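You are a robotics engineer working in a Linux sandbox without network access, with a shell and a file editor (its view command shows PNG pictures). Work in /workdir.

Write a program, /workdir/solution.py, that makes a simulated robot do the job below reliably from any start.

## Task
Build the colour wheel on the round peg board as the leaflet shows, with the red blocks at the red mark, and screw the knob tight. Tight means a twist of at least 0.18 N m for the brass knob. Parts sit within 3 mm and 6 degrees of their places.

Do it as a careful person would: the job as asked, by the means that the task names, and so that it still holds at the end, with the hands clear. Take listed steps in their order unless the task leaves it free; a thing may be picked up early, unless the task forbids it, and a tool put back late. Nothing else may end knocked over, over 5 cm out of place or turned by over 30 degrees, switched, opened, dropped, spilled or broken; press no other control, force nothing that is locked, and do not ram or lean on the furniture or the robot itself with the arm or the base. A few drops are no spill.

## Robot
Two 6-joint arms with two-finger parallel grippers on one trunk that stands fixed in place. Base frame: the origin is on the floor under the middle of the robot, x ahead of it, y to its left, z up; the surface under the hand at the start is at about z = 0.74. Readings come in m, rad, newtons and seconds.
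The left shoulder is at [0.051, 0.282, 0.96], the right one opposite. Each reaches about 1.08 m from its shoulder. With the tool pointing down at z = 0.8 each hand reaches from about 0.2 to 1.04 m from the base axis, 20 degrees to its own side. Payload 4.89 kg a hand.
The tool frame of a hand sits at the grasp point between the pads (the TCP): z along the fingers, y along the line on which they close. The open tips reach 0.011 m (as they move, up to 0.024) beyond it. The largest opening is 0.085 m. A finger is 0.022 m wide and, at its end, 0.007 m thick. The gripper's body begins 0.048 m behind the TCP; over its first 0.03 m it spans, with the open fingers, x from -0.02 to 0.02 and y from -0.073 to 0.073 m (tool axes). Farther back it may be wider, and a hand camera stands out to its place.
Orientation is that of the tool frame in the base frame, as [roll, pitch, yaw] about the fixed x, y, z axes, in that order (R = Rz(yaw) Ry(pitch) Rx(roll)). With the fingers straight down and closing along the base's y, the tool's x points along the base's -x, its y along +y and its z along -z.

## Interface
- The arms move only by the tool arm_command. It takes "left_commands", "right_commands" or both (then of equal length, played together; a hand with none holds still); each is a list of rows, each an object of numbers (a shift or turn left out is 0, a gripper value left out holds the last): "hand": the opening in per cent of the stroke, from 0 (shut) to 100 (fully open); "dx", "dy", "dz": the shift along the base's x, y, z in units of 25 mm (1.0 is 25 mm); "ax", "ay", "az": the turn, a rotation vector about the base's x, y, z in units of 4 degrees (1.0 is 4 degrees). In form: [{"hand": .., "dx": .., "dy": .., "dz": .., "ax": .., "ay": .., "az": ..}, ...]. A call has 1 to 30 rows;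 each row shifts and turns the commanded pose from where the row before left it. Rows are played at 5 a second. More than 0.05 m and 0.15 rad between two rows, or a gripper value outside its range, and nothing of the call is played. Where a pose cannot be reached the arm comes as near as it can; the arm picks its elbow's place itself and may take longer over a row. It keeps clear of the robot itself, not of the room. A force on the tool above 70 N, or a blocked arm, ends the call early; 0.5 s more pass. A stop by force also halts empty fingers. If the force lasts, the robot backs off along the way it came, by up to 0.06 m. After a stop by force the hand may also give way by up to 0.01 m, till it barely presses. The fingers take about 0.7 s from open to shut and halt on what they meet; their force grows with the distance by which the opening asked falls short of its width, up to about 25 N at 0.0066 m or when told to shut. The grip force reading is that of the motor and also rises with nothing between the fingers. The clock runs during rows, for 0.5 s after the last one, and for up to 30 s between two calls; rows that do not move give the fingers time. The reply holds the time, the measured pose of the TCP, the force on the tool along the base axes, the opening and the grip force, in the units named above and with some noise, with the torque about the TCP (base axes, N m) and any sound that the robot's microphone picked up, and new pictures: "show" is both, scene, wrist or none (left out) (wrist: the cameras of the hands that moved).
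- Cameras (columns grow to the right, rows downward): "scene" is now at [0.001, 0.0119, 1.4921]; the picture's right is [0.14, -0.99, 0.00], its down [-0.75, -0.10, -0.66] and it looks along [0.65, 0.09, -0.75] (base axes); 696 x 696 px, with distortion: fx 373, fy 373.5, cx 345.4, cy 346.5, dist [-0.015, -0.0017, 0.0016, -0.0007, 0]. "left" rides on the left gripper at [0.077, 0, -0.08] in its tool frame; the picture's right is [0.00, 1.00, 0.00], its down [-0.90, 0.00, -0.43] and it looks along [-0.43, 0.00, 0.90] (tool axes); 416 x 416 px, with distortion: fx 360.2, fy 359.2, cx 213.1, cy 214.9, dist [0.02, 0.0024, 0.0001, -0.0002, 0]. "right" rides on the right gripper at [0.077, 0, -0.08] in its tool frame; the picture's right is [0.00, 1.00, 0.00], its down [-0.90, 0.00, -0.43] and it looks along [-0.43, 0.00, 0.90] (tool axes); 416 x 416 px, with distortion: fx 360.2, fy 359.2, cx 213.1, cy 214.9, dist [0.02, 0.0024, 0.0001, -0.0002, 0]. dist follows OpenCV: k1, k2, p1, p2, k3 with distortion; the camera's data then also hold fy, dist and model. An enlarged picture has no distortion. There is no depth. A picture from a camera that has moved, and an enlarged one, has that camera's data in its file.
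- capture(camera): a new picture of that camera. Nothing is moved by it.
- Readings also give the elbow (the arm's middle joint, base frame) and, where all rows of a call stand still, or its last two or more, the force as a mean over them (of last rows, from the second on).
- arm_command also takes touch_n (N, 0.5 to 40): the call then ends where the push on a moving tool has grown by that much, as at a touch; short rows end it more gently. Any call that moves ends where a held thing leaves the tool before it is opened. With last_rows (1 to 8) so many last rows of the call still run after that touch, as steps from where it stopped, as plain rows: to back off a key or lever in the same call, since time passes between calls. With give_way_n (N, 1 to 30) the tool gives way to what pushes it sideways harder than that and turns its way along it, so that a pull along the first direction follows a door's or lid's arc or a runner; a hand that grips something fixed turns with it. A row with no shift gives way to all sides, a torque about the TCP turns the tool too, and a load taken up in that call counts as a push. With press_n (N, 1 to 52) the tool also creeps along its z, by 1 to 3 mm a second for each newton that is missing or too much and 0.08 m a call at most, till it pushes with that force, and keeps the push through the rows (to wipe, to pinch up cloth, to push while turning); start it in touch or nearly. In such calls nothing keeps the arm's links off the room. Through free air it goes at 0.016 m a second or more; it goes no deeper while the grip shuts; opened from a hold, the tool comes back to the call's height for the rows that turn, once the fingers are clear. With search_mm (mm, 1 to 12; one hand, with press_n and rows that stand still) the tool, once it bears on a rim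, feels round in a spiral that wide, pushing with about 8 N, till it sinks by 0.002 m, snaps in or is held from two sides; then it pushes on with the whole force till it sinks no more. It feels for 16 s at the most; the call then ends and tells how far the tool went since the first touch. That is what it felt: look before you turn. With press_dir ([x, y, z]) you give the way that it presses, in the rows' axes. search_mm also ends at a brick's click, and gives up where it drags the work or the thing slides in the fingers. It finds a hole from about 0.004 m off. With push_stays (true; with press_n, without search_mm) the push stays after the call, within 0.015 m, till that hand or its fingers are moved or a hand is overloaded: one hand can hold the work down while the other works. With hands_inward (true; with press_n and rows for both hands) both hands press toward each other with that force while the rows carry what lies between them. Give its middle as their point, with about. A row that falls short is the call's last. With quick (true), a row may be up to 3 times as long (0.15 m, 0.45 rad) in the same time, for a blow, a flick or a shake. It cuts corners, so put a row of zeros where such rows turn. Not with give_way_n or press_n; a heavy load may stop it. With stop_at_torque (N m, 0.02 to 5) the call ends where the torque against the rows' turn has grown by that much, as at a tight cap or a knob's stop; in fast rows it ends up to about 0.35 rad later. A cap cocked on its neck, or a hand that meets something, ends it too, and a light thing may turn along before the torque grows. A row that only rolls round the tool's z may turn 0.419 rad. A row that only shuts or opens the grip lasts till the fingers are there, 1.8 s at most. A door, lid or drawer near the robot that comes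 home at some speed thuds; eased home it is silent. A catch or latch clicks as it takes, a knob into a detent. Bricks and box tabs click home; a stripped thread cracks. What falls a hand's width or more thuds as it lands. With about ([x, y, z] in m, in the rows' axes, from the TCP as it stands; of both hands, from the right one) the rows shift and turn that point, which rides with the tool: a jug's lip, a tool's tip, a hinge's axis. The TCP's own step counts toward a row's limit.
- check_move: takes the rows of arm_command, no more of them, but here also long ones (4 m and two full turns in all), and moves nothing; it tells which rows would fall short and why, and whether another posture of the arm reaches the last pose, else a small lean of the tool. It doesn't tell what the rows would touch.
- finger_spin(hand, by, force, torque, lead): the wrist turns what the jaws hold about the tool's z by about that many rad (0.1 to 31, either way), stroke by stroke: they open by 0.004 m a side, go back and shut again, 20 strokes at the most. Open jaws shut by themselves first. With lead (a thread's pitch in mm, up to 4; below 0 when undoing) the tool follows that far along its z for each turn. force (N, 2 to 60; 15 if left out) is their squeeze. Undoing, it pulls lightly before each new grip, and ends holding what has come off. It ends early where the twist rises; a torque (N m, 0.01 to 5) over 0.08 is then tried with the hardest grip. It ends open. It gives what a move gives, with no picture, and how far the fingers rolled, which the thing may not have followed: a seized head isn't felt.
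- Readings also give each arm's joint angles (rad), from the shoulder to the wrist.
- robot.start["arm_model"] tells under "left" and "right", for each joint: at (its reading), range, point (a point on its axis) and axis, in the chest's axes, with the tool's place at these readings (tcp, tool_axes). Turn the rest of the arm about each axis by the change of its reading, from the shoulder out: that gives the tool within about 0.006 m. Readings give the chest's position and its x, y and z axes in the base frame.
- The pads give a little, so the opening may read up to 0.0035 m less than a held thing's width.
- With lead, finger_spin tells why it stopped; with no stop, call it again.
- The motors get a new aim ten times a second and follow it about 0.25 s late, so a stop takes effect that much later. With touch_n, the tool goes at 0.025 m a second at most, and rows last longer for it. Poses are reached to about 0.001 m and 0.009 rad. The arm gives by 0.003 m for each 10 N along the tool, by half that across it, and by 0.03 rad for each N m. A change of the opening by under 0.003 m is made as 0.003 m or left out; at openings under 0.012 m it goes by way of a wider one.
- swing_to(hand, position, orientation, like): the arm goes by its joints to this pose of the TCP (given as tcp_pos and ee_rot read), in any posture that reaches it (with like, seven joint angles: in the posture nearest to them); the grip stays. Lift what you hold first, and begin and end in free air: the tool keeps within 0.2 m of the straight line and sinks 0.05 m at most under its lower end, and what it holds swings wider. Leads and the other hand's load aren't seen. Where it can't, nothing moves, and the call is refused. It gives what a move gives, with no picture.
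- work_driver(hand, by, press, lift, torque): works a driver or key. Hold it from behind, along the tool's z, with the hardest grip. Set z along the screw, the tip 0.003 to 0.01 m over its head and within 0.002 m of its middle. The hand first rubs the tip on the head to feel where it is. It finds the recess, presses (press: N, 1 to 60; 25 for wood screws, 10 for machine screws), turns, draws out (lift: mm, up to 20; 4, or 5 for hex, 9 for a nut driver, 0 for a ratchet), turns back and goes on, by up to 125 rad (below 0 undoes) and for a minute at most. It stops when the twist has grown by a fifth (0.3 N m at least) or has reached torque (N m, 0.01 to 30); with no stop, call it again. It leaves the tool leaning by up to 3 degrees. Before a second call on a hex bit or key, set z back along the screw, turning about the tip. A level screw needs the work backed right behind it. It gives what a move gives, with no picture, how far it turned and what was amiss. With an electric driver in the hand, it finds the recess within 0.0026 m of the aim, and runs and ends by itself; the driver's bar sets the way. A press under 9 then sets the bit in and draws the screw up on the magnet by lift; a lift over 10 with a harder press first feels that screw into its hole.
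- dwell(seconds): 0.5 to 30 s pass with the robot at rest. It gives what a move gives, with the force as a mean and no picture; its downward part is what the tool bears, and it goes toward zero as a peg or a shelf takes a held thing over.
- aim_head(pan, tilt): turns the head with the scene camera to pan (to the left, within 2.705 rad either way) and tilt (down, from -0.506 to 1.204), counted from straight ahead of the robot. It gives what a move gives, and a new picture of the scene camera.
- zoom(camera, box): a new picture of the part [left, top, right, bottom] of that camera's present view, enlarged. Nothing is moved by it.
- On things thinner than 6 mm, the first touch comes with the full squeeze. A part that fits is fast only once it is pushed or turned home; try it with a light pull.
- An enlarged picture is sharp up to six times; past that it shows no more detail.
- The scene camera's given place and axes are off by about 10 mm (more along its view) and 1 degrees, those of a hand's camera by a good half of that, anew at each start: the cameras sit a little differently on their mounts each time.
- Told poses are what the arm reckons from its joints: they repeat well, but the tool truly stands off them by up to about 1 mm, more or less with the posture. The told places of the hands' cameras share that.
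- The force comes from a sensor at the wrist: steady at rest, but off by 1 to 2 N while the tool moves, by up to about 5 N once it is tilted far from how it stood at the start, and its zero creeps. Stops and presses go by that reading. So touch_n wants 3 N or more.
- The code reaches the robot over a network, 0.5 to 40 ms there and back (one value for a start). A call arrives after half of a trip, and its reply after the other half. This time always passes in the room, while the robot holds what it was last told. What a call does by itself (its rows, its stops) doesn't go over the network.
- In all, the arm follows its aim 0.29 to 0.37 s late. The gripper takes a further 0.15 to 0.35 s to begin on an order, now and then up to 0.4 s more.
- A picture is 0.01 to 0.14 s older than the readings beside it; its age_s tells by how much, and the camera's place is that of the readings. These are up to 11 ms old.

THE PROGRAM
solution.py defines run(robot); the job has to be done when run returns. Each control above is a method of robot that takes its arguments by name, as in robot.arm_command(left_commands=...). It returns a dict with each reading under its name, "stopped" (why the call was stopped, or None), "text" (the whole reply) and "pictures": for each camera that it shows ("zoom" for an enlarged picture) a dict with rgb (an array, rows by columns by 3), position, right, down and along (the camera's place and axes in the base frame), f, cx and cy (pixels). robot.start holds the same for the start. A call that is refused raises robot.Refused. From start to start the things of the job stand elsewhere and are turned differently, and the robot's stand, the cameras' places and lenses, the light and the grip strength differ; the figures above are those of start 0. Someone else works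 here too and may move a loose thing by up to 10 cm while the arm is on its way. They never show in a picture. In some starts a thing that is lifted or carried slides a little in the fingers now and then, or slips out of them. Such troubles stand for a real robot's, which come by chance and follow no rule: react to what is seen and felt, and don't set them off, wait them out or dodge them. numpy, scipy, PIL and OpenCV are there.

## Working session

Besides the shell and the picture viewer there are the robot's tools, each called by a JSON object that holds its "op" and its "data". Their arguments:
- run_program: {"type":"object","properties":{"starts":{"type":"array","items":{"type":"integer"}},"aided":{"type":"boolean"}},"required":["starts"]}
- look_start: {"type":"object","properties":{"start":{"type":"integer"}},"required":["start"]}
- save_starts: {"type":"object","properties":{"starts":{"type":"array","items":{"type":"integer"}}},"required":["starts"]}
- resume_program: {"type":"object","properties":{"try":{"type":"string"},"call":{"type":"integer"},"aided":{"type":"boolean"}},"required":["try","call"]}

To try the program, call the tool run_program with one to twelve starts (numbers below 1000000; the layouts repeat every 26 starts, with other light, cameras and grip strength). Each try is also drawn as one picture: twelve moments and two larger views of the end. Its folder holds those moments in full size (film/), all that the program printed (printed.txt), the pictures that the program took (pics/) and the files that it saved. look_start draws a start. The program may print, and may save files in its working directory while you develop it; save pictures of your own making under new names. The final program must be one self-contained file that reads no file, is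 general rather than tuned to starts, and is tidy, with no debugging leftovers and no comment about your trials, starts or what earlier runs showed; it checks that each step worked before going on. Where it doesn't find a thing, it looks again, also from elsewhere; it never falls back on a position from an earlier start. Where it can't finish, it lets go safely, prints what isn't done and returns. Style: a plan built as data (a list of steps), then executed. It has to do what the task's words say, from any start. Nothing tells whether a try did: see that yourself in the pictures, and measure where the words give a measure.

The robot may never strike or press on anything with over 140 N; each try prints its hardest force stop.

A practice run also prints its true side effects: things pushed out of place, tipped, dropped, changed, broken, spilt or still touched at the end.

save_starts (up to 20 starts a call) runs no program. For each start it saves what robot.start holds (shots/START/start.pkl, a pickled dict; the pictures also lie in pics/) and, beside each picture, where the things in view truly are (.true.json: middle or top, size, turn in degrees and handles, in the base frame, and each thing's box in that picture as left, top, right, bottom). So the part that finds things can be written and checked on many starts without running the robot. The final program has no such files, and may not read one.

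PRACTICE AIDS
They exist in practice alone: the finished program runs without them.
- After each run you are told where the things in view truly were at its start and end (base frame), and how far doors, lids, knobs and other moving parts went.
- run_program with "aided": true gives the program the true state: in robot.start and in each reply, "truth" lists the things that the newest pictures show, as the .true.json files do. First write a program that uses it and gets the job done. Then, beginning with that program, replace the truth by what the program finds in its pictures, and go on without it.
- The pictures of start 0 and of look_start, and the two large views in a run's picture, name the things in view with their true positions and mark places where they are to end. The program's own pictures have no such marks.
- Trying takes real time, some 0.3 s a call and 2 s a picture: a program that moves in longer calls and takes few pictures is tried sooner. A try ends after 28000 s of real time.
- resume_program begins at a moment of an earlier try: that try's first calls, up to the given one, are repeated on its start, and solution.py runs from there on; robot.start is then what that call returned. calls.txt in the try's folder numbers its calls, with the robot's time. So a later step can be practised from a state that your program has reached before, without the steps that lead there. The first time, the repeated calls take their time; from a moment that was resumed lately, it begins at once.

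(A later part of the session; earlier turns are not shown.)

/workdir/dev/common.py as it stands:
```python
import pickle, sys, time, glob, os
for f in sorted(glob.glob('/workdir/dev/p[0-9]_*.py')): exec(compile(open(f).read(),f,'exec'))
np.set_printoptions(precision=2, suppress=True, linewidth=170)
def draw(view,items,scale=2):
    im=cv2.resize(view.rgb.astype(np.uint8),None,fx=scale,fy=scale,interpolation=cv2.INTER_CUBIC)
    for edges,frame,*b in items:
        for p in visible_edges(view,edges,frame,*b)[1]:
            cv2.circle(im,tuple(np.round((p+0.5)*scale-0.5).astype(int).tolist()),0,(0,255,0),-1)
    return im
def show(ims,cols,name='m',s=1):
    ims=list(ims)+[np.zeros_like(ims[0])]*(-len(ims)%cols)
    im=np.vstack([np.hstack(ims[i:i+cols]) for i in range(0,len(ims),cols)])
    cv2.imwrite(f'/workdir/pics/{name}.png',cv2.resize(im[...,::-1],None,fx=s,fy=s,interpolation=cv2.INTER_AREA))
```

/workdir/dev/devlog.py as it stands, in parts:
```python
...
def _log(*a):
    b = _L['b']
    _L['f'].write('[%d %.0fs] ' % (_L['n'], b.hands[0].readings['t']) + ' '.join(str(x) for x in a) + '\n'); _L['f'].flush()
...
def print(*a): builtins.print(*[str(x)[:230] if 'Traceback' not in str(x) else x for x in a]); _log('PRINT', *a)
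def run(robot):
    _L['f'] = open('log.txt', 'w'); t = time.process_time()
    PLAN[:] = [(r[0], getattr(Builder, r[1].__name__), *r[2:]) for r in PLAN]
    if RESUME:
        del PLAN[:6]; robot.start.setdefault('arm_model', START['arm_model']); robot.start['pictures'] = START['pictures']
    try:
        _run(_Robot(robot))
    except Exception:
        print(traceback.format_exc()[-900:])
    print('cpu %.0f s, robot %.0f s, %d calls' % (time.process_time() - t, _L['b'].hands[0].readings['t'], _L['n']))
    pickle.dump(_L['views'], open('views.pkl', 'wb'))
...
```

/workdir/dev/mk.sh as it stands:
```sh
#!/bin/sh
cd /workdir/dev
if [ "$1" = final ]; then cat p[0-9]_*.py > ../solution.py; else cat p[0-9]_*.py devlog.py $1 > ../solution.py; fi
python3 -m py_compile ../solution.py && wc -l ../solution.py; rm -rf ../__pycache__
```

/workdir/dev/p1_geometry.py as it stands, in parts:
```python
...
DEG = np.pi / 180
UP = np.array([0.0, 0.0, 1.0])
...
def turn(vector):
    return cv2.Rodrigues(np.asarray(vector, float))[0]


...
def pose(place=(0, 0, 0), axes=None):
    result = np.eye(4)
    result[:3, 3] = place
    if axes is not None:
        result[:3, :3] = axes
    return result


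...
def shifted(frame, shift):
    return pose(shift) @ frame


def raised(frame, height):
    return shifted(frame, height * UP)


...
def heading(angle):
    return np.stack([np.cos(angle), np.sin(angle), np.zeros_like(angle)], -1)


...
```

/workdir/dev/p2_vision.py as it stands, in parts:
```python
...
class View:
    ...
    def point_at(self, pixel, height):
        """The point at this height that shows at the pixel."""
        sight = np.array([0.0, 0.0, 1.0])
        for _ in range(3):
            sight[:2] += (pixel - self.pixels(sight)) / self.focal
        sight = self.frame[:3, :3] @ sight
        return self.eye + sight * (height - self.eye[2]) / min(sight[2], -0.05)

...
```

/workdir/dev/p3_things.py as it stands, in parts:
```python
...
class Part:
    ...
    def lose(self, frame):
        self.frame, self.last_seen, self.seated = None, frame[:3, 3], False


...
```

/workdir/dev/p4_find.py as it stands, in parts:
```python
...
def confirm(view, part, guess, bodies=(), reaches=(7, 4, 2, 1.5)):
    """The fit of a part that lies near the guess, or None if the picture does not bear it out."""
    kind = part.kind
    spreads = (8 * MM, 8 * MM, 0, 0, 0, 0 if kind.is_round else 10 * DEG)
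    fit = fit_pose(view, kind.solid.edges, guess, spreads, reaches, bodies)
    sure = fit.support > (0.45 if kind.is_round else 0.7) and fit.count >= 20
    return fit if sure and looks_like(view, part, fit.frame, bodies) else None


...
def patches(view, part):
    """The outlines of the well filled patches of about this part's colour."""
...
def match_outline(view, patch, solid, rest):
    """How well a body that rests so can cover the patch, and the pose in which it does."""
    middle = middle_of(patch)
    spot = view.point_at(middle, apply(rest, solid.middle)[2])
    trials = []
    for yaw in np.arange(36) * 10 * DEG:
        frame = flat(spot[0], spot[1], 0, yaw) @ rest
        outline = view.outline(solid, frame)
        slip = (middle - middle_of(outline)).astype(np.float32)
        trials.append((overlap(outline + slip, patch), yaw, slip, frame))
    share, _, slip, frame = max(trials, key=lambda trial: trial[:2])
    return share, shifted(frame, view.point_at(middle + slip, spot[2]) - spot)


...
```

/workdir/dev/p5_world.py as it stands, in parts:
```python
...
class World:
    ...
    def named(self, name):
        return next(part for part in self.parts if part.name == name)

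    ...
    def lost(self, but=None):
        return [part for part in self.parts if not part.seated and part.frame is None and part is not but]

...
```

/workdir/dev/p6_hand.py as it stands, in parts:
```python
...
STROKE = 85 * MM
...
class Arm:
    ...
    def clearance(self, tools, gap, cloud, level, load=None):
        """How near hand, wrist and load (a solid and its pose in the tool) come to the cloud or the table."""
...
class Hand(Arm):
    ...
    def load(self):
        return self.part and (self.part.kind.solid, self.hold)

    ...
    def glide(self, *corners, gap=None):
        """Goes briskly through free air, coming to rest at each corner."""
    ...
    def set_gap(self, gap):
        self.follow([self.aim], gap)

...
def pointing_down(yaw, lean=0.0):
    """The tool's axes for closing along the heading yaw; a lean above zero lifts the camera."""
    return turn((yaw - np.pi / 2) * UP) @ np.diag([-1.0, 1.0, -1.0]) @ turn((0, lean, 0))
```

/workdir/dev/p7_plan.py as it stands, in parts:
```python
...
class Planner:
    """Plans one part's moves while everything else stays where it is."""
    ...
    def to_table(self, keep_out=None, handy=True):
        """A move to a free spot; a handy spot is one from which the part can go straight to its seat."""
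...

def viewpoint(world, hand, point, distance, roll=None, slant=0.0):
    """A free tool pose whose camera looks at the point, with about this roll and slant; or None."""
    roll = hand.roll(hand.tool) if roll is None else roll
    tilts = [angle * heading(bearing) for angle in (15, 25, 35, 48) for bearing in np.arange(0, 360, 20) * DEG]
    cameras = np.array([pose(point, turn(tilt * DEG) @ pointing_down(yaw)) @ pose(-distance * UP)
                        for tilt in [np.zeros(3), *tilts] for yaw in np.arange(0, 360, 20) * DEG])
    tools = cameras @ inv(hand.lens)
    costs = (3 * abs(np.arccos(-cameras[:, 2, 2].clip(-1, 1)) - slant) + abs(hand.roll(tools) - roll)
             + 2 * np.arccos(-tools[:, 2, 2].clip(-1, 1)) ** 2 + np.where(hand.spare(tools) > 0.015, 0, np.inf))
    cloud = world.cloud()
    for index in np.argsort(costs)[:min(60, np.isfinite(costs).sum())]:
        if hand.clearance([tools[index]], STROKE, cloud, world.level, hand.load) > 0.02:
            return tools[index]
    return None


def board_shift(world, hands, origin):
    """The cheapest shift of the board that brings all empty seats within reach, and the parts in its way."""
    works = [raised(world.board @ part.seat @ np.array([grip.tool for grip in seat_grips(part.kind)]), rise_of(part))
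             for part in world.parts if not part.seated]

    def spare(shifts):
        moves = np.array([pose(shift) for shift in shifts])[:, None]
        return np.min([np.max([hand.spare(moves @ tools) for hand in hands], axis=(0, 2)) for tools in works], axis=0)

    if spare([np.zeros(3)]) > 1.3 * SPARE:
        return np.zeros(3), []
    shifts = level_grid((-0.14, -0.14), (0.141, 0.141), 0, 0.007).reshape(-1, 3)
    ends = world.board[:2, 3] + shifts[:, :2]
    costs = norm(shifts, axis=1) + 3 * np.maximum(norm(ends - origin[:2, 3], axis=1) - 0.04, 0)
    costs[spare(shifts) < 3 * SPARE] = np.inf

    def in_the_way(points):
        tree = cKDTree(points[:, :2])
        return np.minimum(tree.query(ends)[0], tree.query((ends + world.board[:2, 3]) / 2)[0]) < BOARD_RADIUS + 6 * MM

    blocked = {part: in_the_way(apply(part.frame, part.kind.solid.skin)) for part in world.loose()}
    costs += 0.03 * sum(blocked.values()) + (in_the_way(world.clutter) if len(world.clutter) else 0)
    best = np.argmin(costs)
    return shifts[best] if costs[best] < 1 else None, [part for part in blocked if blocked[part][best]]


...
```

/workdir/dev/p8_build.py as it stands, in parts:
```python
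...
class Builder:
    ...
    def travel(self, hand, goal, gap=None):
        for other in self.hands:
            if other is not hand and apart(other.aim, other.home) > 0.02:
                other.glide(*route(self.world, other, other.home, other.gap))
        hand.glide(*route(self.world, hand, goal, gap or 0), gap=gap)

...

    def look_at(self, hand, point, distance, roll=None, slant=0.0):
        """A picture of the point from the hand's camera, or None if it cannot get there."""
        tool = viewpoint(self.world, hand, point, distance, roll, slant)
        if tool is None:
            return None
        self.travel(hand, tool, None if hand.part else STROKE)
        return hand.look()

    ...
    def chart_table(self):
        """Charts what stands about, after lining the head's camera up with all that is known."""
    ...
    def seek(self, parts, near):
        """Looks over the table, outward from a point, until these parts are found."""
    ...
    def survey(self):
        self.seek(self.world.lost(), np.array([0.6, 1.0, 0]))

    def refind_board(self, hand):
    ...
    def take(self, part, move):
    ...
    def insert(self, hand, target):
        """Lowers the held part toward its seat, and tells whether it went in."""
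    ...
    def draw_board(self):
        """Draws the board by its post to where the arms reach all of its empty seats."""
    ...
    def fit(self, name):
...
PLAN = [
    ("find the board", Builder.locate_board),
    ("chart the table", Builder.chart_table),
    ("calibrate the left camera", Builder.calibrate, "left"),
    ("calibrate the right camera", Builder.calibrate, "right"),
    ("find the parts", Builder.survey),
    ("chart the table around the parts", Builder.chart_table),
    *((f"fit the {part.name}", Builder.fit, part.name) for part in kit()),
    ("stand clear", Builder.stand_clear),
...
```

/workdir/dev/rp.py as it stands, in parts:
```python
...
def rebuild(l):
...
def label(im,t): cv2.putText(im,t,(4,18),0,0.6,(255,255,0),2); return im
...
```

View /workdir/pics/m.png

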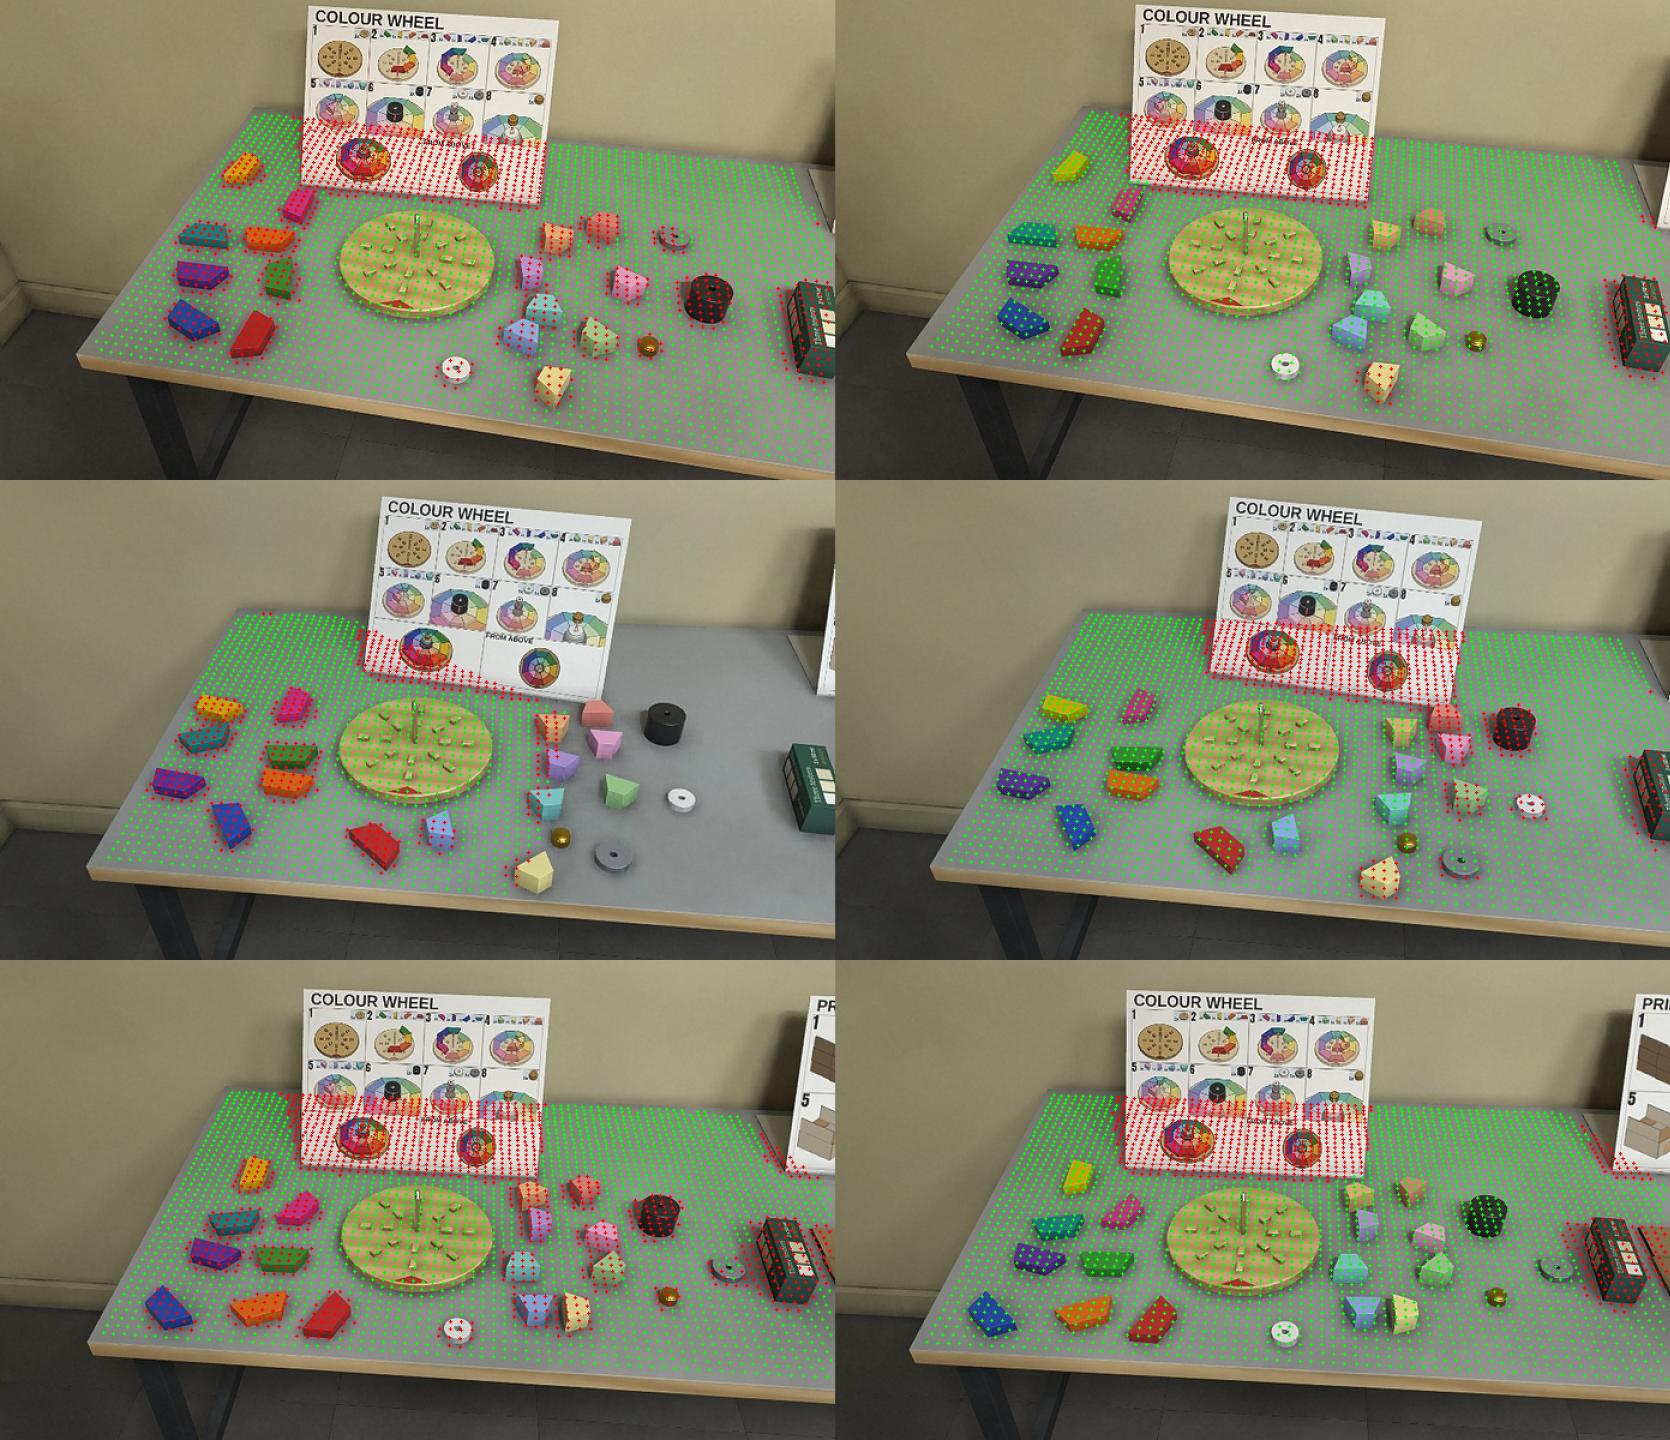

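```bash
cd /workdir/dev; python3 - <<'E'
import re
s=open('p7_plan.py').read()
old=s[s.index('def viewpoint('):s.index('def board_shift(')]
new='''def viewpoint(world, hand, point, distance, roll=None, slant=0.0, bearing=None):
    """A free tool pose whose camera looks at the point with about this roll, slant and bearing; or None."""
    roll = hand.roll(hand.tool) if roll is None else roll
    tilts = [angle * heading(way) for angle in (15, 25, 35, 48) for way in np.arange(0, 360, 20) * DEG]
    cameras = np.array([pose(point, turn(tilt * DEG) @ pointing_down(yaw)) @ pose(-distance * UP)
                        for tilt in [np.zeros(3), *tilts] for yaw in np.arange(0, 360, 20) * DEG])
    tools, sights = cameras @ inv(hand.lens), cameras[:, :3, 2]
    if bearing is None:
        costs = 3 * abs(np.arccos(-sights[:, 2].clip(-1, 1)) - slant)
    else:
        costs = 8 * norm(sights - np.sin(slant) * heading(bearing) + np.cos(slant) * UP, axis=1)
    costs += (abs(hand.roll(tools) - roll) + 2 * np.arccos(-tools[:, 2, 2].clip(-1, 1)) ** 2
              + np.where(hand.spare(tools) > 0.015, 0, np.inf))
    cloud = world.cloud()
    for index in np.argsort(costs)[:min(150, np.isfinite(costs).sum())]:
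        if hand.clearance([tools[index]], STROKE, cloud, world.level, hand.load) > 0.02:
            return tools[index]
    return None


'''
open('p7_plan.py','w').write(s.replace(old,new))
s=open('p8_build.py').read()
s=s.replace('def look_at(self, hand, point, distance, roll=None, slant=0.0):','def look_at(self, hand, point, distance, roll=None, slant=0.0, bearing=None):').replace('viewpoint(self.world, hand, point, distance, roll, slant)','viewpoint(self.world, hand, point, distance, roll, slant, bearing)')
s=s.replace('''        self.seek(self.world.lost(), np.array([0.6, 1.0, 0]))
''','''        for _ in range(2):
            if self.world.lost():
                self.seek(self.world.lost(), np.array([0.6, 1.0, 0]))
                self.chart_table()
''').replace('''    ("chart the table around the parts", Builder.chart_table),
''','')
open('p8_build.py','w').write(s)
s=open('p4_find.py').read()
s=s.replace("0.45 if kind.is_round else 0.7","0.45 if kind.is_round else 0.55")
s=s.replace('''    share, _, slip, frame = max(trials, key=lambda trial: trial[:2])
    return share, shifted(frame, view.point_at(middle + slip, spot[2]) - spot)
''','''    share, _, slip, frame = max(trials, key=lambda trial: trial[:2])
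    return share, shifted(frame, view.point_at(middle + slip, spot[2]) - spot)
''')
open('p4_find.py','w').write(s)
E
sed -i 's/del PLAN\[:6\]/del PLAN[:5]/' devlog.py
python3 - <<'E'
import pickle
for i in range(12): print(i,pickle.load(open(f'/workdir/shots/{i}/start.pkl','rb'))['left_tcp_pos'],end='; ')
E
python3 - <<'E'
import sys; sys.path.insert(0,'/workdir/dev')
import os; os.chdir('/workdir/dev')
from b14 import *
L=load('013_start1'); ims=[]
for l in L:
    if l['n'] in (48,56,94):
        w,v,_=rebuild(l); im=v.rgb.astype(np.uint8).copy()
        for n in ('pale yellow block','deep yellow block'):
            for pa in patches(v,w.named(n)): cv2.polylines(im,[pa.astype(np.int32)],True,(0,255,0),1)
        ims.append(im)
show(ims,3,s=1.3)
E
```

```text
0 [0.5909, 0.2514, 1.1199]; 1 [0.5087, 0.2362, 1.0733]; 2 [0.6031, 0.1595, 1.0836]; 3 [0.6203, 0.2707, 1.113]; 4 [0.5285, 0.187, 1.1085]; 5 [0.6845, 0.2715, 1.0121]; 6 [0.5321, 0.176, 1.1031]; 7 [0.5101, 0.2308, 1.0821]; 8 [0.5426, 0.2876, 1.0898]; 9 [0.6034, 0.3835, 1.0281]; 10 [0.6069, 0.2571, 1.043]; 11 [0.4873, 0.2772, 1.1121]; 
```

View /workdir/pics/m.png

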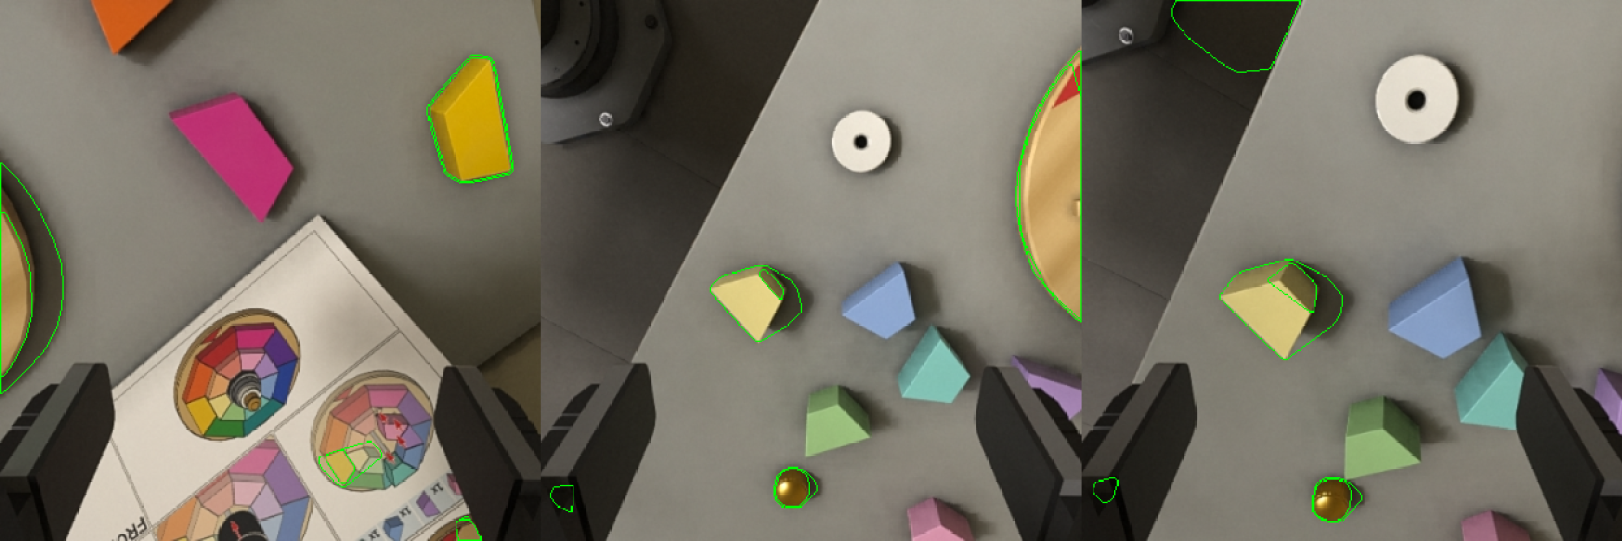

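```bash
cd /workdir/dev; cat > x_drop.py <<'E'


def _drops(b):
    w = b.world; x = b.robot.start['left_tcp_pos'][0]; rng = np.random.default_rng(int(x * 1e4))
    names = [p.name for p in w.parts]
    k, todo = {0.6845: (3, [3, 4, 5, 9, 10, 11, 8, 6]), 0.5321: (10, [10, 11, 12, 13, 14, 15, 16, 19]),
               0.5101: (0, [9, 10, 1, 2, 17, 18, 19, 16]), 0.5426: (16, [17, 18, 19, 16])}[x]
    for n in names[:k]:
        for _ in range(4):
            try: b.fit(n); break
            except Mishap as m: print(n, m)
    b.draw_board()
    for i in todo:
        p = w.parts[i]
        try:
            if p.frame is None: print('skip', p.name); continue
            pl = Planner(w, b.hands, p); m = pl.to_table(handy=False)
            if m is None: print('nomove', p.name); continue
            b.take(p, m); h = m.hand
            for _ in range(500):
                r = rng.choice([rng.uniform(0.02, 0.13), rng.uniform(0.13, 0.2)], p=[.7, .3])
                at = w.board[:3, 3] + r * heading(rng.uniform(-3.14, 3.14)) + rng.uniform(0.05, 0.1) * UP
                t = pose(at, pointing_down(rng.uniform(-3.14, 3.14), rng.uniform(-45, 65) * DEG) @ turn((rng.uniform(-35, 35) * DEG, 0, 0)))
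                if h.spare(t) > 0.03 and h.clearance([t], STROKE, w.cloud(), w.level, h.load) > 0.015 and t[2, 2] < -0.35 and at[0] < w.board[0, 3] + 0.12: break
            b.travel(h, t); h.part = None; h.set_gap(STROKE); h.glide(raised(h.aim, 0.05))
            _log('DROP', p.name, at * 1e3); p.lose(t); at = at * (1, 1, 0) + w.level * UP
            b.look_at(h, at, 0.33, slant=0.2)
            tr = [q for q in b.hands[0].readings.get('truth', []) if q['name'] == p.name]
            if tr: at = np.array(tr[0]['centre']); _log('TRUTH', tr[0])
            for j in range(4): b.look_at(h, at, 0.22 if tr else 0.27, slant=0.6, bearing=j * np.pi / 2 + np.pi / 4)
        except Mishap as m: print(p.name, m)
Builder._drops = _drops
PLAN[5:] = [('drops', _drops)]
E
./mk.sh x_drop.py
```

```text
1615 ../solution.py
```

{"op": "run_program", "data": {"starts": [5,6,7,8], "aided": true}}

```text
start 5: the program ran to its end; ended at 319 s after 242 calls; force stops 0; side effects: none; picture: runs/014_start5/film.png
truly, at the start (base frame, m): round peg board middle [0.862, 0.047, 0.79], turned 90.0 degrees; deep red block middle [0.668, 0.152, 0.749], turned 12.0 degrees; deep orange block middle [0.717, 0.243, 0.749], turned -103.0 degrees; deep yellow block middle [0.971, 0.329, 0.749], turned 32.0 degrees; deep green block middle [0.802, 0.229, 0.749], turned -93.0 degrees; deep teal block middle [0.876, 0.385, 0.749], turned -111.0 degrees; deep blue block middle [0.648, 0.376, 0.749], turned 16.0 degrees; deep purple block middle [0.745, 0.362, 0.749], turned -90.0 degrees; deep pink block middle [0.895, 0.221, 0.749], turned -164.0 degrees; pale red block middle [0.981, -0.178, 0.755], turned -76.0 degrees; pale orange block middle [0.891, -0.126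, 0.755], turned -173.0 degrees; pale yellow block middle [0.7, -0.091, 0.755], turned 113.0 degrees; pale green block middle [0.681, -0.213, 0.755], turned 94.0 degrees; pale teal block middle [0.742, -0.193, 0.755], turned -80.0 degrees; pale blue block middle [0.702, -0.017, 0.755], turned -95.0 degrees; pale purple block middle [0.817, -0.166, 0.755], turned 97.0 degrees
truly, at the end (base frame, m): round peg board middle [0.862, 0.047, 0.79], turned 91.0 degrees; deep red block middle [0.943, 0.049, 0.769], turned -89.0 degrees; deep orange block middle [0.919, 0.106, 0.769], turned -44.0 degrees; deep yellow block middle [0.86, 0.129, 0.769], turned -2.0 degrees; deep green block middle [0.907, -0.102, 0.758], turned 159.0 degrees; deep teal block middle [0.627, 0.019, 0.758], turned -153.0 degrees; deep blue block middle [0.739, -0.1, 0.749], turned -112.0 degrees; deep purple block middle [0.993, 0.173, 0.749], turned -145.0 degrees; deep pink block middle [0.895, 0.221, 0.749], turned -164.0 degrees; pale red block middle [0.836, 0.092, 0.782], turned 68.0 degrees; pale orange block middle [0.892, -0.132, 0.755], turned -177.0 degrees; pale yellow block middle [0.7, -0.09, 0.755], turned 111.0 degrees; pale green block middle [0.635, -0.094, 0.755], turned 82.0 degrees; pale teal block middle [0.742, -0.193, 0.755], turned -80.0 degrees; pale blue block middle [0.702, -0.017, 0.755], turned -95.0 degrees; pale purple block middle [0.817, -0.166, 0.755], turned 97.0 degrees
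deep orange block the fingers missed the deep orange block
deep orange block the deep orange block is not where it was
pale orange block the pale orange block is not where it was
pale yellow block the hand met something on its way to the pale yellow block
The wheel is built and the knob is tight.
cpu 13 s, robot 319 s, 242 calls

start 6: the program ran to its end; ended at 526 s after 397 calls; force stops 0; side effects: none; picture: runs/014_start6/film.png
truly, at the start (base frame, m): round peg board middle [0.858, 0.008, 0.79], turned -94.0 degrees; deep red block middle [0.65, 0.062, 0.749], turned -121.0 degrees; deep orange block middle [0.714, 0.204, 0.749], turned -50.0 degrees; deep yellow block middle [0.955, 0.327, 0.749], turned 171.0 degrees; deep green block middle [0.826, 0.241, 0.749], turned 162.0 degrees; deep teal block middle [0.838, 0.352, 0.749], turned -75.0 degrees; deep blue block middle [0.641, 0.311, 0.749], turned 60.0 degrees; deep purple block middle [0.757, 0.368, 0.749], turned 97.0 degrees; deep pink block middle [0.919, 0.235, 0.749], turned 97.0 degrees; pale red block middle [0.927, -0.237, 0.755], turned 154.0 degrees; pale orange block middle [0.937, -0.169, 0.755], turned -83.0 degrees; pale yellow block middle [0.69, -0.377, 0.755], turned -37.0 degrees; pale green block middle [0.751, -0.29, 0.755], turned -20.0 degrees; pale teal block middle [0.718, -0.211, 0.755], turned -37.0 degrees; pale blue block middle [0.66, -0.087, 0.755], turned 73.0 degrees; pale purple block middle [0.801, -0.168, 0.755], turned -85.0 degrees
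truly, at the end (base frame, m): round peg board middle [0.858, 0.008, 0.79], turned -94.0 degrees; deep red block middle [0.777, 0.014, 0.769], turned 87.0 degrees; deep orange block middle [0.796, -0.046, 0.769], turned 131.0 degrees; deep yellow block middle [0.852, -0.074, 0.769], turned 176.0 degrees; deep green block middle [0.912, -0.054, 0.769], turned -139.0 degrees; deep teal block middle [0.94, 0.002, 0.769], turned -96.0 degrees; deep blue block middle [0.92, 0.061, 0.769], turned -49.0 degrees; deep purple block middle [0.864, 0.09, 0.769], turned -4.0 degrees; deep pink block middle [0.804, 0.07, 0.769], turned 41.0 degrees; pale red block middle [0.812, 0.011, 0.775], turned 86.0 degrees; pale orange block middle [0.823, -0.022, 0.775], turned 130.0 degrees; pale yellow block middle [0.681, 0.168, 0.757], turned 80.0 degrees; pale green block middle [0.749, 0.143, 0.757], turned -172.0 degrees; pale teal block middle [0.834, -0.011, 0.807], turned -136.0 degrees; pale blue block middle [0.609, 0.09, 0.755], turned -62.0 degrees; pale purple block middle [0.699, -0.154, 0.757], turned -123.0 degrees
The wheel is built and the knob is tight.
cpu 18 s, robot 526 s, 397 calls

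start 7: the program ran to its end; ended at 276 s after 224 calls; force stops 0; side effects: none; picture: runs/014_start7/film.png
truly, at the start (base frame, m): round peg board middle [0.85, 0.115, 0.79], turned 179.0 degrees; deep red block middle [0.673, 0.211, 0.749], turned -97.0 degrees; deep orange block middle [0.734, 0.335, 0.749], turned -80.0 degrees; deep yellow block middle [1.068, 0.373, 0.749], turned -95.0 degrees; deep green block middle [0.829, 0.333, 0.749], turned -39.0 degrees; deep teal block middle [0.872, 0.428, 0.749], turned 16.0 degrees; deep blue block middle [0.651, 0.446, 0.749], turned 112.0 degrees; deep purple block middle [0.747, 0.455, 0.749], turned -65.0 degrees; deep pink block middle [0.974, 0.33, 0.749], turned -72.0 degrees; pale red block middle [0.91, -0.181, 0.755], turned 40.0 degrees; pale orange block middle [0.914, -0.086, 0.755], turned -109.0 degrees; pale yellow block middle [0.692, -0.207, 0.755], turned 46.0 degrees; pale green block middle [0.76, -0.167, 0.755], turned -97.0 degrees; pale teal block middle [0.753, -0.05, 0.755], turned -82.0 degrees; pale blue block middle [0.65, -0.081, 0.755], turned -40.0 degrees; pale purple block middle [0.837, -0.154, 0.755], turned -86.0 degrees
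truly, at the end (base frame, m): round peg board middle [0.85, 0.115, 0.79], turned 179.0 degrees; deep red block middle [0.669, 0.21, 0.749], turned -99.0 degrees; deep orange block middle [0.748, 0.236, 0.749], turned -106.0 degrees; deep yellow block middle [0.991, 0.263, 0.749], turned 72.0 degrees; deep green block middle [0.832, 0.337, 0.749], turned -46.0 degrees; deep teal block middle [0.872, 0.428, 0.749], turned 16.0 degrees; deep blue block middle [0.651, 0.446, 0.749], turned 112.0 degrees; deep purple block middle [0.747, 0.455, 0.749], turned -65.0 degrees; deep pink block middle [0.975, 0.342, 0.749], turned -63.0 degrees; pale red block middle [0.91, -0.181, 0.755], turned 40.0 degrees; pale orange block middle [1.021, 0.133, 0.757], turned -22.0 degrees; pale yellow block middle [0.763, 0.074, 0.777], turned -70.0 degrees; pale green block middle [0.76, -0.167, 0.755], turned -97.0 degrees; pale teal block middle [0.753, -0.05, 0.755], turned -82.0 degrees; pale blue block middle [0.65, -0.081, 0.755], turned -40.0 degrees; pale purple block middle [0.837, -0.154, 0.755], turned -86.0 degrees
The wheel is built and the knob is tight.
cpu 14 s, robot 276 s, 224 calls

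start 8: the program ran to its end; ended at 220 s after 182 calls; force stops 0; side effects: none; picture: runs/014_start8/film.png
truly, at the start (base frame, m): round peg board middle [0.832, 0.176, 0.79], turned -89.0 degrees; deep red block middle [0.639, 0.326, 0.749], turned -171.0 degrees; deep orange block middle [0.768, 0.357, 0.749], turned 83.0 degrees; deep yellow block middle [0.953, 0.53, 0.749], turned 32.0 degrees; deep green block middle [0.843, 0.423, 0.749], turned -84.0 degrees; deep teal block middle [0.862, 0.535, 0.749], turned 108.0 degrees; deep blue block middle [0.663, 0.429, 0.749], turned -89.0 degrees; deep purple block middle [0.761, 0.456, 0.749], turned 172.0 degrees; deep pink block middle [0.95, 0.384, 0.749], turned 100.0 degrees; pale red block middle [1.035, -0.084, 0.755], turned -67.0 degrees; pale orange block middle [0.974, -0.005, 0.755], turned 178.0 degrees; pale yellow block middle [0.682, -0.098, 0.755], turned 73.0 degrees; pale green block middle [0.77, -0.055, 0.755], turned -37.0 degrees; pale teal block middle [0.739, 0.018, 0.755], turned 172.0 degrees; pale blue block middle [0.639, 0.086, 0.755], turned -147.0 degrees; pale purple block middle [0.902, -0.031, 0.755], turned 67.0 degrees
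truly, at the end (base frame, m): round peg board middle [0.832, 0.176, 0.79], turned -89.0 degrees; deep red block middle [0.75, 0.175, 0.769], turned 90.0 degrees; deep orange block middle [0.774, 0.117, 0.769], turned 135.0 degrees; deep yellow block middle [0.87, 0.185, 0.774], turned -146.0 degrees; deep green block middle [0.843, 0.423, 0.749], turned -84.0 degrees; deep teal block middle [0.862, 0.535, 0.749], turned 108.0 degrees; deep blue block middle [0.663, 0.429, 0.749], turned -89.0 degrees; deep purple block middle [0.761, 0.456, 0.749], turned 172.0 degrees; deep pink block middle [0.95, 0.384, 0.749], turned 100.0 degrees; pale red block middle [1.035, -0.084, 0.755], turned -67.0 degrees; pale orange block middle [0.974, -0.005, 0.755], turned 178.0 degrees; pale yellow block middle [0.682, -0.098, 0.755], turned 73.0 degrees; pale green block middle [0.77, -0.055, 0.755], turned -37.0 degrees; pale teal block middle [0.739, 0.018, 0.755], turned 172.0 degrees; pale blue block middle [0.639, 0.086, 0.755], turned -147.0 degrees; pale purple block middle [0.902, -0.031, 0.755], turned 67.0 degrees
deep yellow block stopped in row 17 (left hand): the held thing left the tool; the commanded pose is now the measured one
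Stopped, the deep yellow block is not to be found. Not done: drops
cpu 11 s, robot 220 s, 182 calls
```

```bash
cd /workdir/dev; grep -A12 "TAKE deep orange" ../runs/014_start5/log.txt | head -24 | cut -c1-200; grep -h "DROP\|TRUTH" ../runs/014_start5/log.txt | cut -c1-260 | head -5;  grep -h "DROP" ../runs/014_start[567]/log.txt; tail -8 ../runs/014_start8/log.txt | cut -c1-200; python3 rp.py 014_start5 68 92 4 0.9
```

```text
[80 103s] TAKE deep orange block [717.16 243.62 740.14] left lean 15 w 36 to [0.92 0.11]
[87 114s] PRINT deep orange block the fingers missed the deep orange block
[87 114s] TAKE deep orange block [717.56 244.15 740.14] left lean 15 w 36 to [0.92 0.11]
[89 115s] PRINT deep orange block the deep orange block is not where it was
[91 116s] TAKE deep orange block [707.72 155.5  740.14] left lean 15 w 36 to [0.92 0.11]
[99 126s]   hold [ 0.21 -0.45 -1.21] mm [-0.06  0.03 -0.08] deg gap 0.0364 sup 0.99
[99 126s]   board True [0.07 0.02 0.05] mm [0.   0.   0.08] deg sup 0.86 n 266
[101 130s]   insert True -0.4 mm F [0.4, -0.4, 0.3] aim-tool [-0.07 -0.02  0.4 ] mm [-0.08 -0.17  0.17] deg
[104 133s]   board True [-0.03  0.23 -0.12] mm [ 0.    0.   -0.05] deg sup 0.84 n 479
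[104 133s]   seat deep orange block 2.2 sup 1.00 n 105 [ 0.08  0.06 -1.36  0.93  0.52 -0.33]
[104 133s] TAKE deep yellow block [972.   330.08 740.14] left lean -15 w 36 to [0.86 0.13]
[112 143s]   hold [ 0.37 -0.99 -1.25] mm [0.29 0.04 0.21] deg gap 0.0364 sup 0.98
[112 143s]   board True [ 0.23 -0.28 -0.05] mm [0.   0.   0.05] deg sup 0.89 n 271
[114 147s]   insert True -0.4 mm F [2.5, -2.0, 0.8] aim-tool [-0.43  0.57  0.48] mm [ 0.13 -0.22 -0.08] deg
[117 150s]   board True [-0.68 -0.06  0.04] mm [0.   0.   0.07] deg sup 0.86 n 498
[117 150s]   seat deep yellow block 0.94 sup 0.95 n 135 [ 0.32 -0.13 -0.2   0.84  0.46  0.03]
[117 150s] TAKE deep green block [802.02 229.05 740.14] left lean 0 w 36 to [0.72 0.23]
[126 164s] DROP deep green block [857.05 -73.86 854.23]
[128 166s] TRUTH {'name': 'deep green block', 'centre': [0.907, -0.102, 0.758], 'size': [0.082, 0.036, 0.018], 'yaw': 159.0, 'tilt': 90, 'foot_top_z': [0.74, 0.776]}
[145 188s] DROP deep teal block [726.55  82.28 859.63]
[147 190s] TRUTH {'name': 'deep teal block', 'centre': [0.627, 0.019, 0.758], 'size': [0.082, 0.036, 0.018], 'yaw': -153.0, 'tilt': 90, 'foot_top_z': [0.74, 0.776]}
[164 211s] DROP deep blue block [755.28 -93.81 857.25]
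[126 164s] DROP deep green block [857.05 -73.86 854.23]
[145 188s] DROP deep teal block [726.55  82.28 859.63]
[164 211s] DROP deep blue block [755.28 -93.81 857.25]
[192 254s] DROP pale green block [684.77 -36.76 849.01]
[212 281s] DROP pale red block [816.08  55.88 856.01]
[232 309s] DROP deep purple block [928.19 136.05 853.18]
[251 341s] DROP pale yellow block [717.31 142.53 842.36]
[270 365s] DROP pale green block [694.6  110.87 815.81]
[290 393s] DROP pale teal block [821.98 -52.06 853.77]
[309 417s] DROP pale blue block [727.51 111.33 822.1 ]
[328 440s] DROP pale purple block [738.25 -78.27 846.37]
[348 467s] DROP pale pink block [699.58 -53.45 855.92]
[367 490s] DROP black hub [ 921.84 -106.71  842.92]
[387 517s] DROP brass knob [962.52 -25.73 850.89]
[79 94s] DROP pale orange block [939.76 110.27 854.29]
[99 117s] DROP pale yellow block [759.42 147.55 851.36]
[118 139s] DROP deep orange block [722.97 218.56 842.11]
[137 164s] DROP deep yellow block [929.95 169.38 840.64]
[156 189s] DROP grey disc [752.56 267.96 828.75]
[176 221s] DROP white disc [702.71 119.61 857.55]
[195 246s] DROP brass knob [778.66 141.9  844.02]
[214 269s] DROP black hub [801.81 132.58 856.73]
[92 111s]   board True [ 0.11 -0.22 -0.38] mm [0.   0.   0.04] deg sup 0.82 n 498
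[92 111s]   seat deep orange block 1.84 sup 1.00 n 105 [-0.09  0.16 -0.92 -0.94 -1.54 -0.45]
[92 111s] TAKE deep yellow block [953.67 530.57 740.13] left lean 0 w 36 to [0.83 0.09]
[99 120s] STOP arm_command stopped in row 17 (left hand): the held thing left the tool; the commanded pose is now the measured one [[0.8406, 0.1236, 0.89]]
[99 120s] TEXT ['heard: thud']
[99 124s] PRINT deep yellow block stopped in row 17 (left hand): the held thing left the tool; the commanded pose is now the measured one
[182 220s] PRINT Stopped, the deep yellow block is not to be found. Not done: drops
[182 220s] PRINT cpu 11 s, robot 220 s, 182 calls
```

View /workdir/pics/m.png

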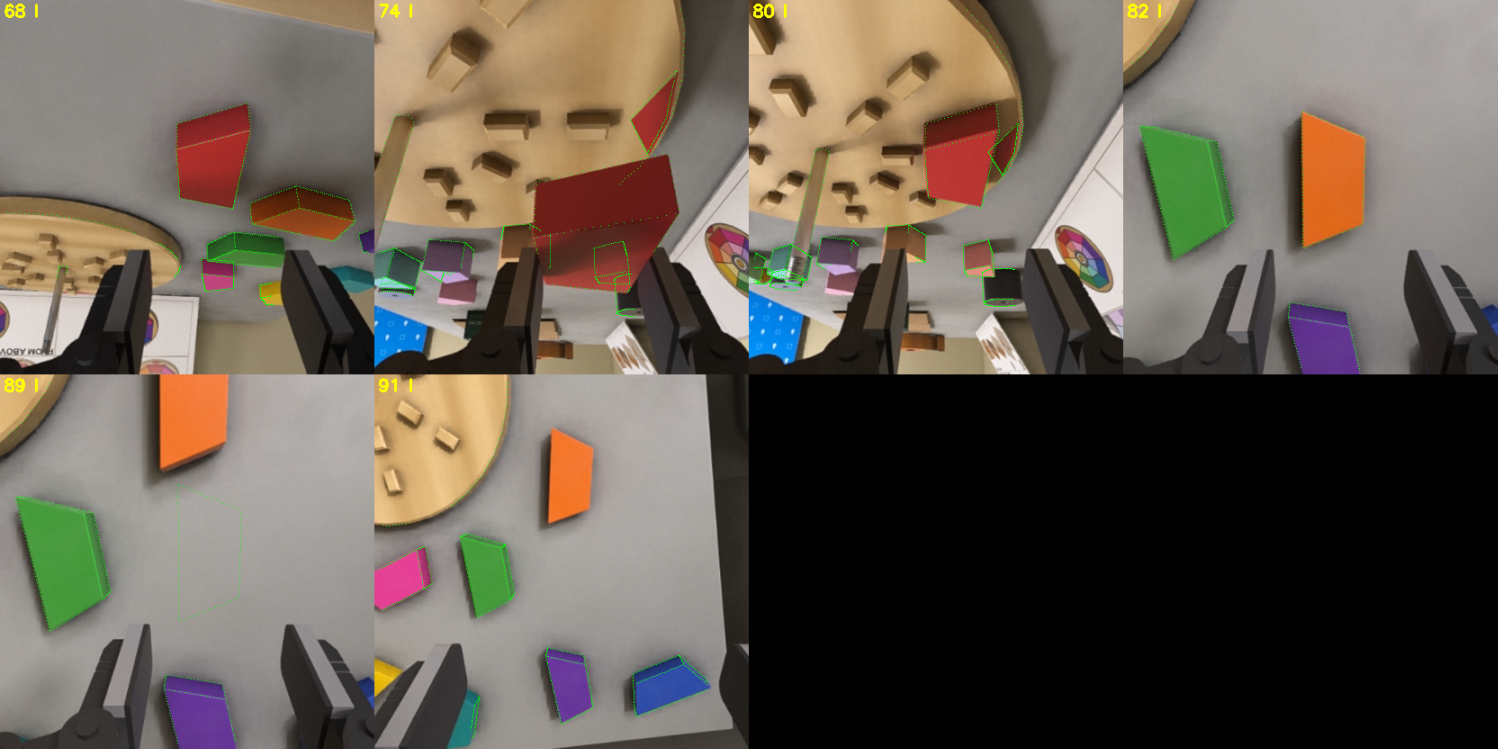

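```bash
cd /workdir/dev; cat > c1.py <<'E'
from rp import *
import re
def drops(run):
    d=glob.glob(f'/workdir/runs/{run}*')[0]; L=load(run); out=[]
    for m in re.finditer(r'\[(\d+) \d+s\] DROP (.*?) \[(.*?)\]',open(d+'/log.txt').read()):
        n=int(m[1]); ls=[l for l in L if l['n']>n and l['cam']!='scene'][:5]
        out.append((run,m[2],np.array(m[3].split(),float)*1e-3,ls))
    return out
if __name__=='__main__':
    D=[x for r in sys.argv[1:] for x in drops(r)]
    ims=[label(l['pic']['rgb'].copy(),'%s %d'%(n,l['n'])) for r,n,at,ls in D for l in ls]
    show(ims,10,s=0.48)
E
python3 c1.py 014_start5 014_start6 014_start7
```

```text
(no output)
```

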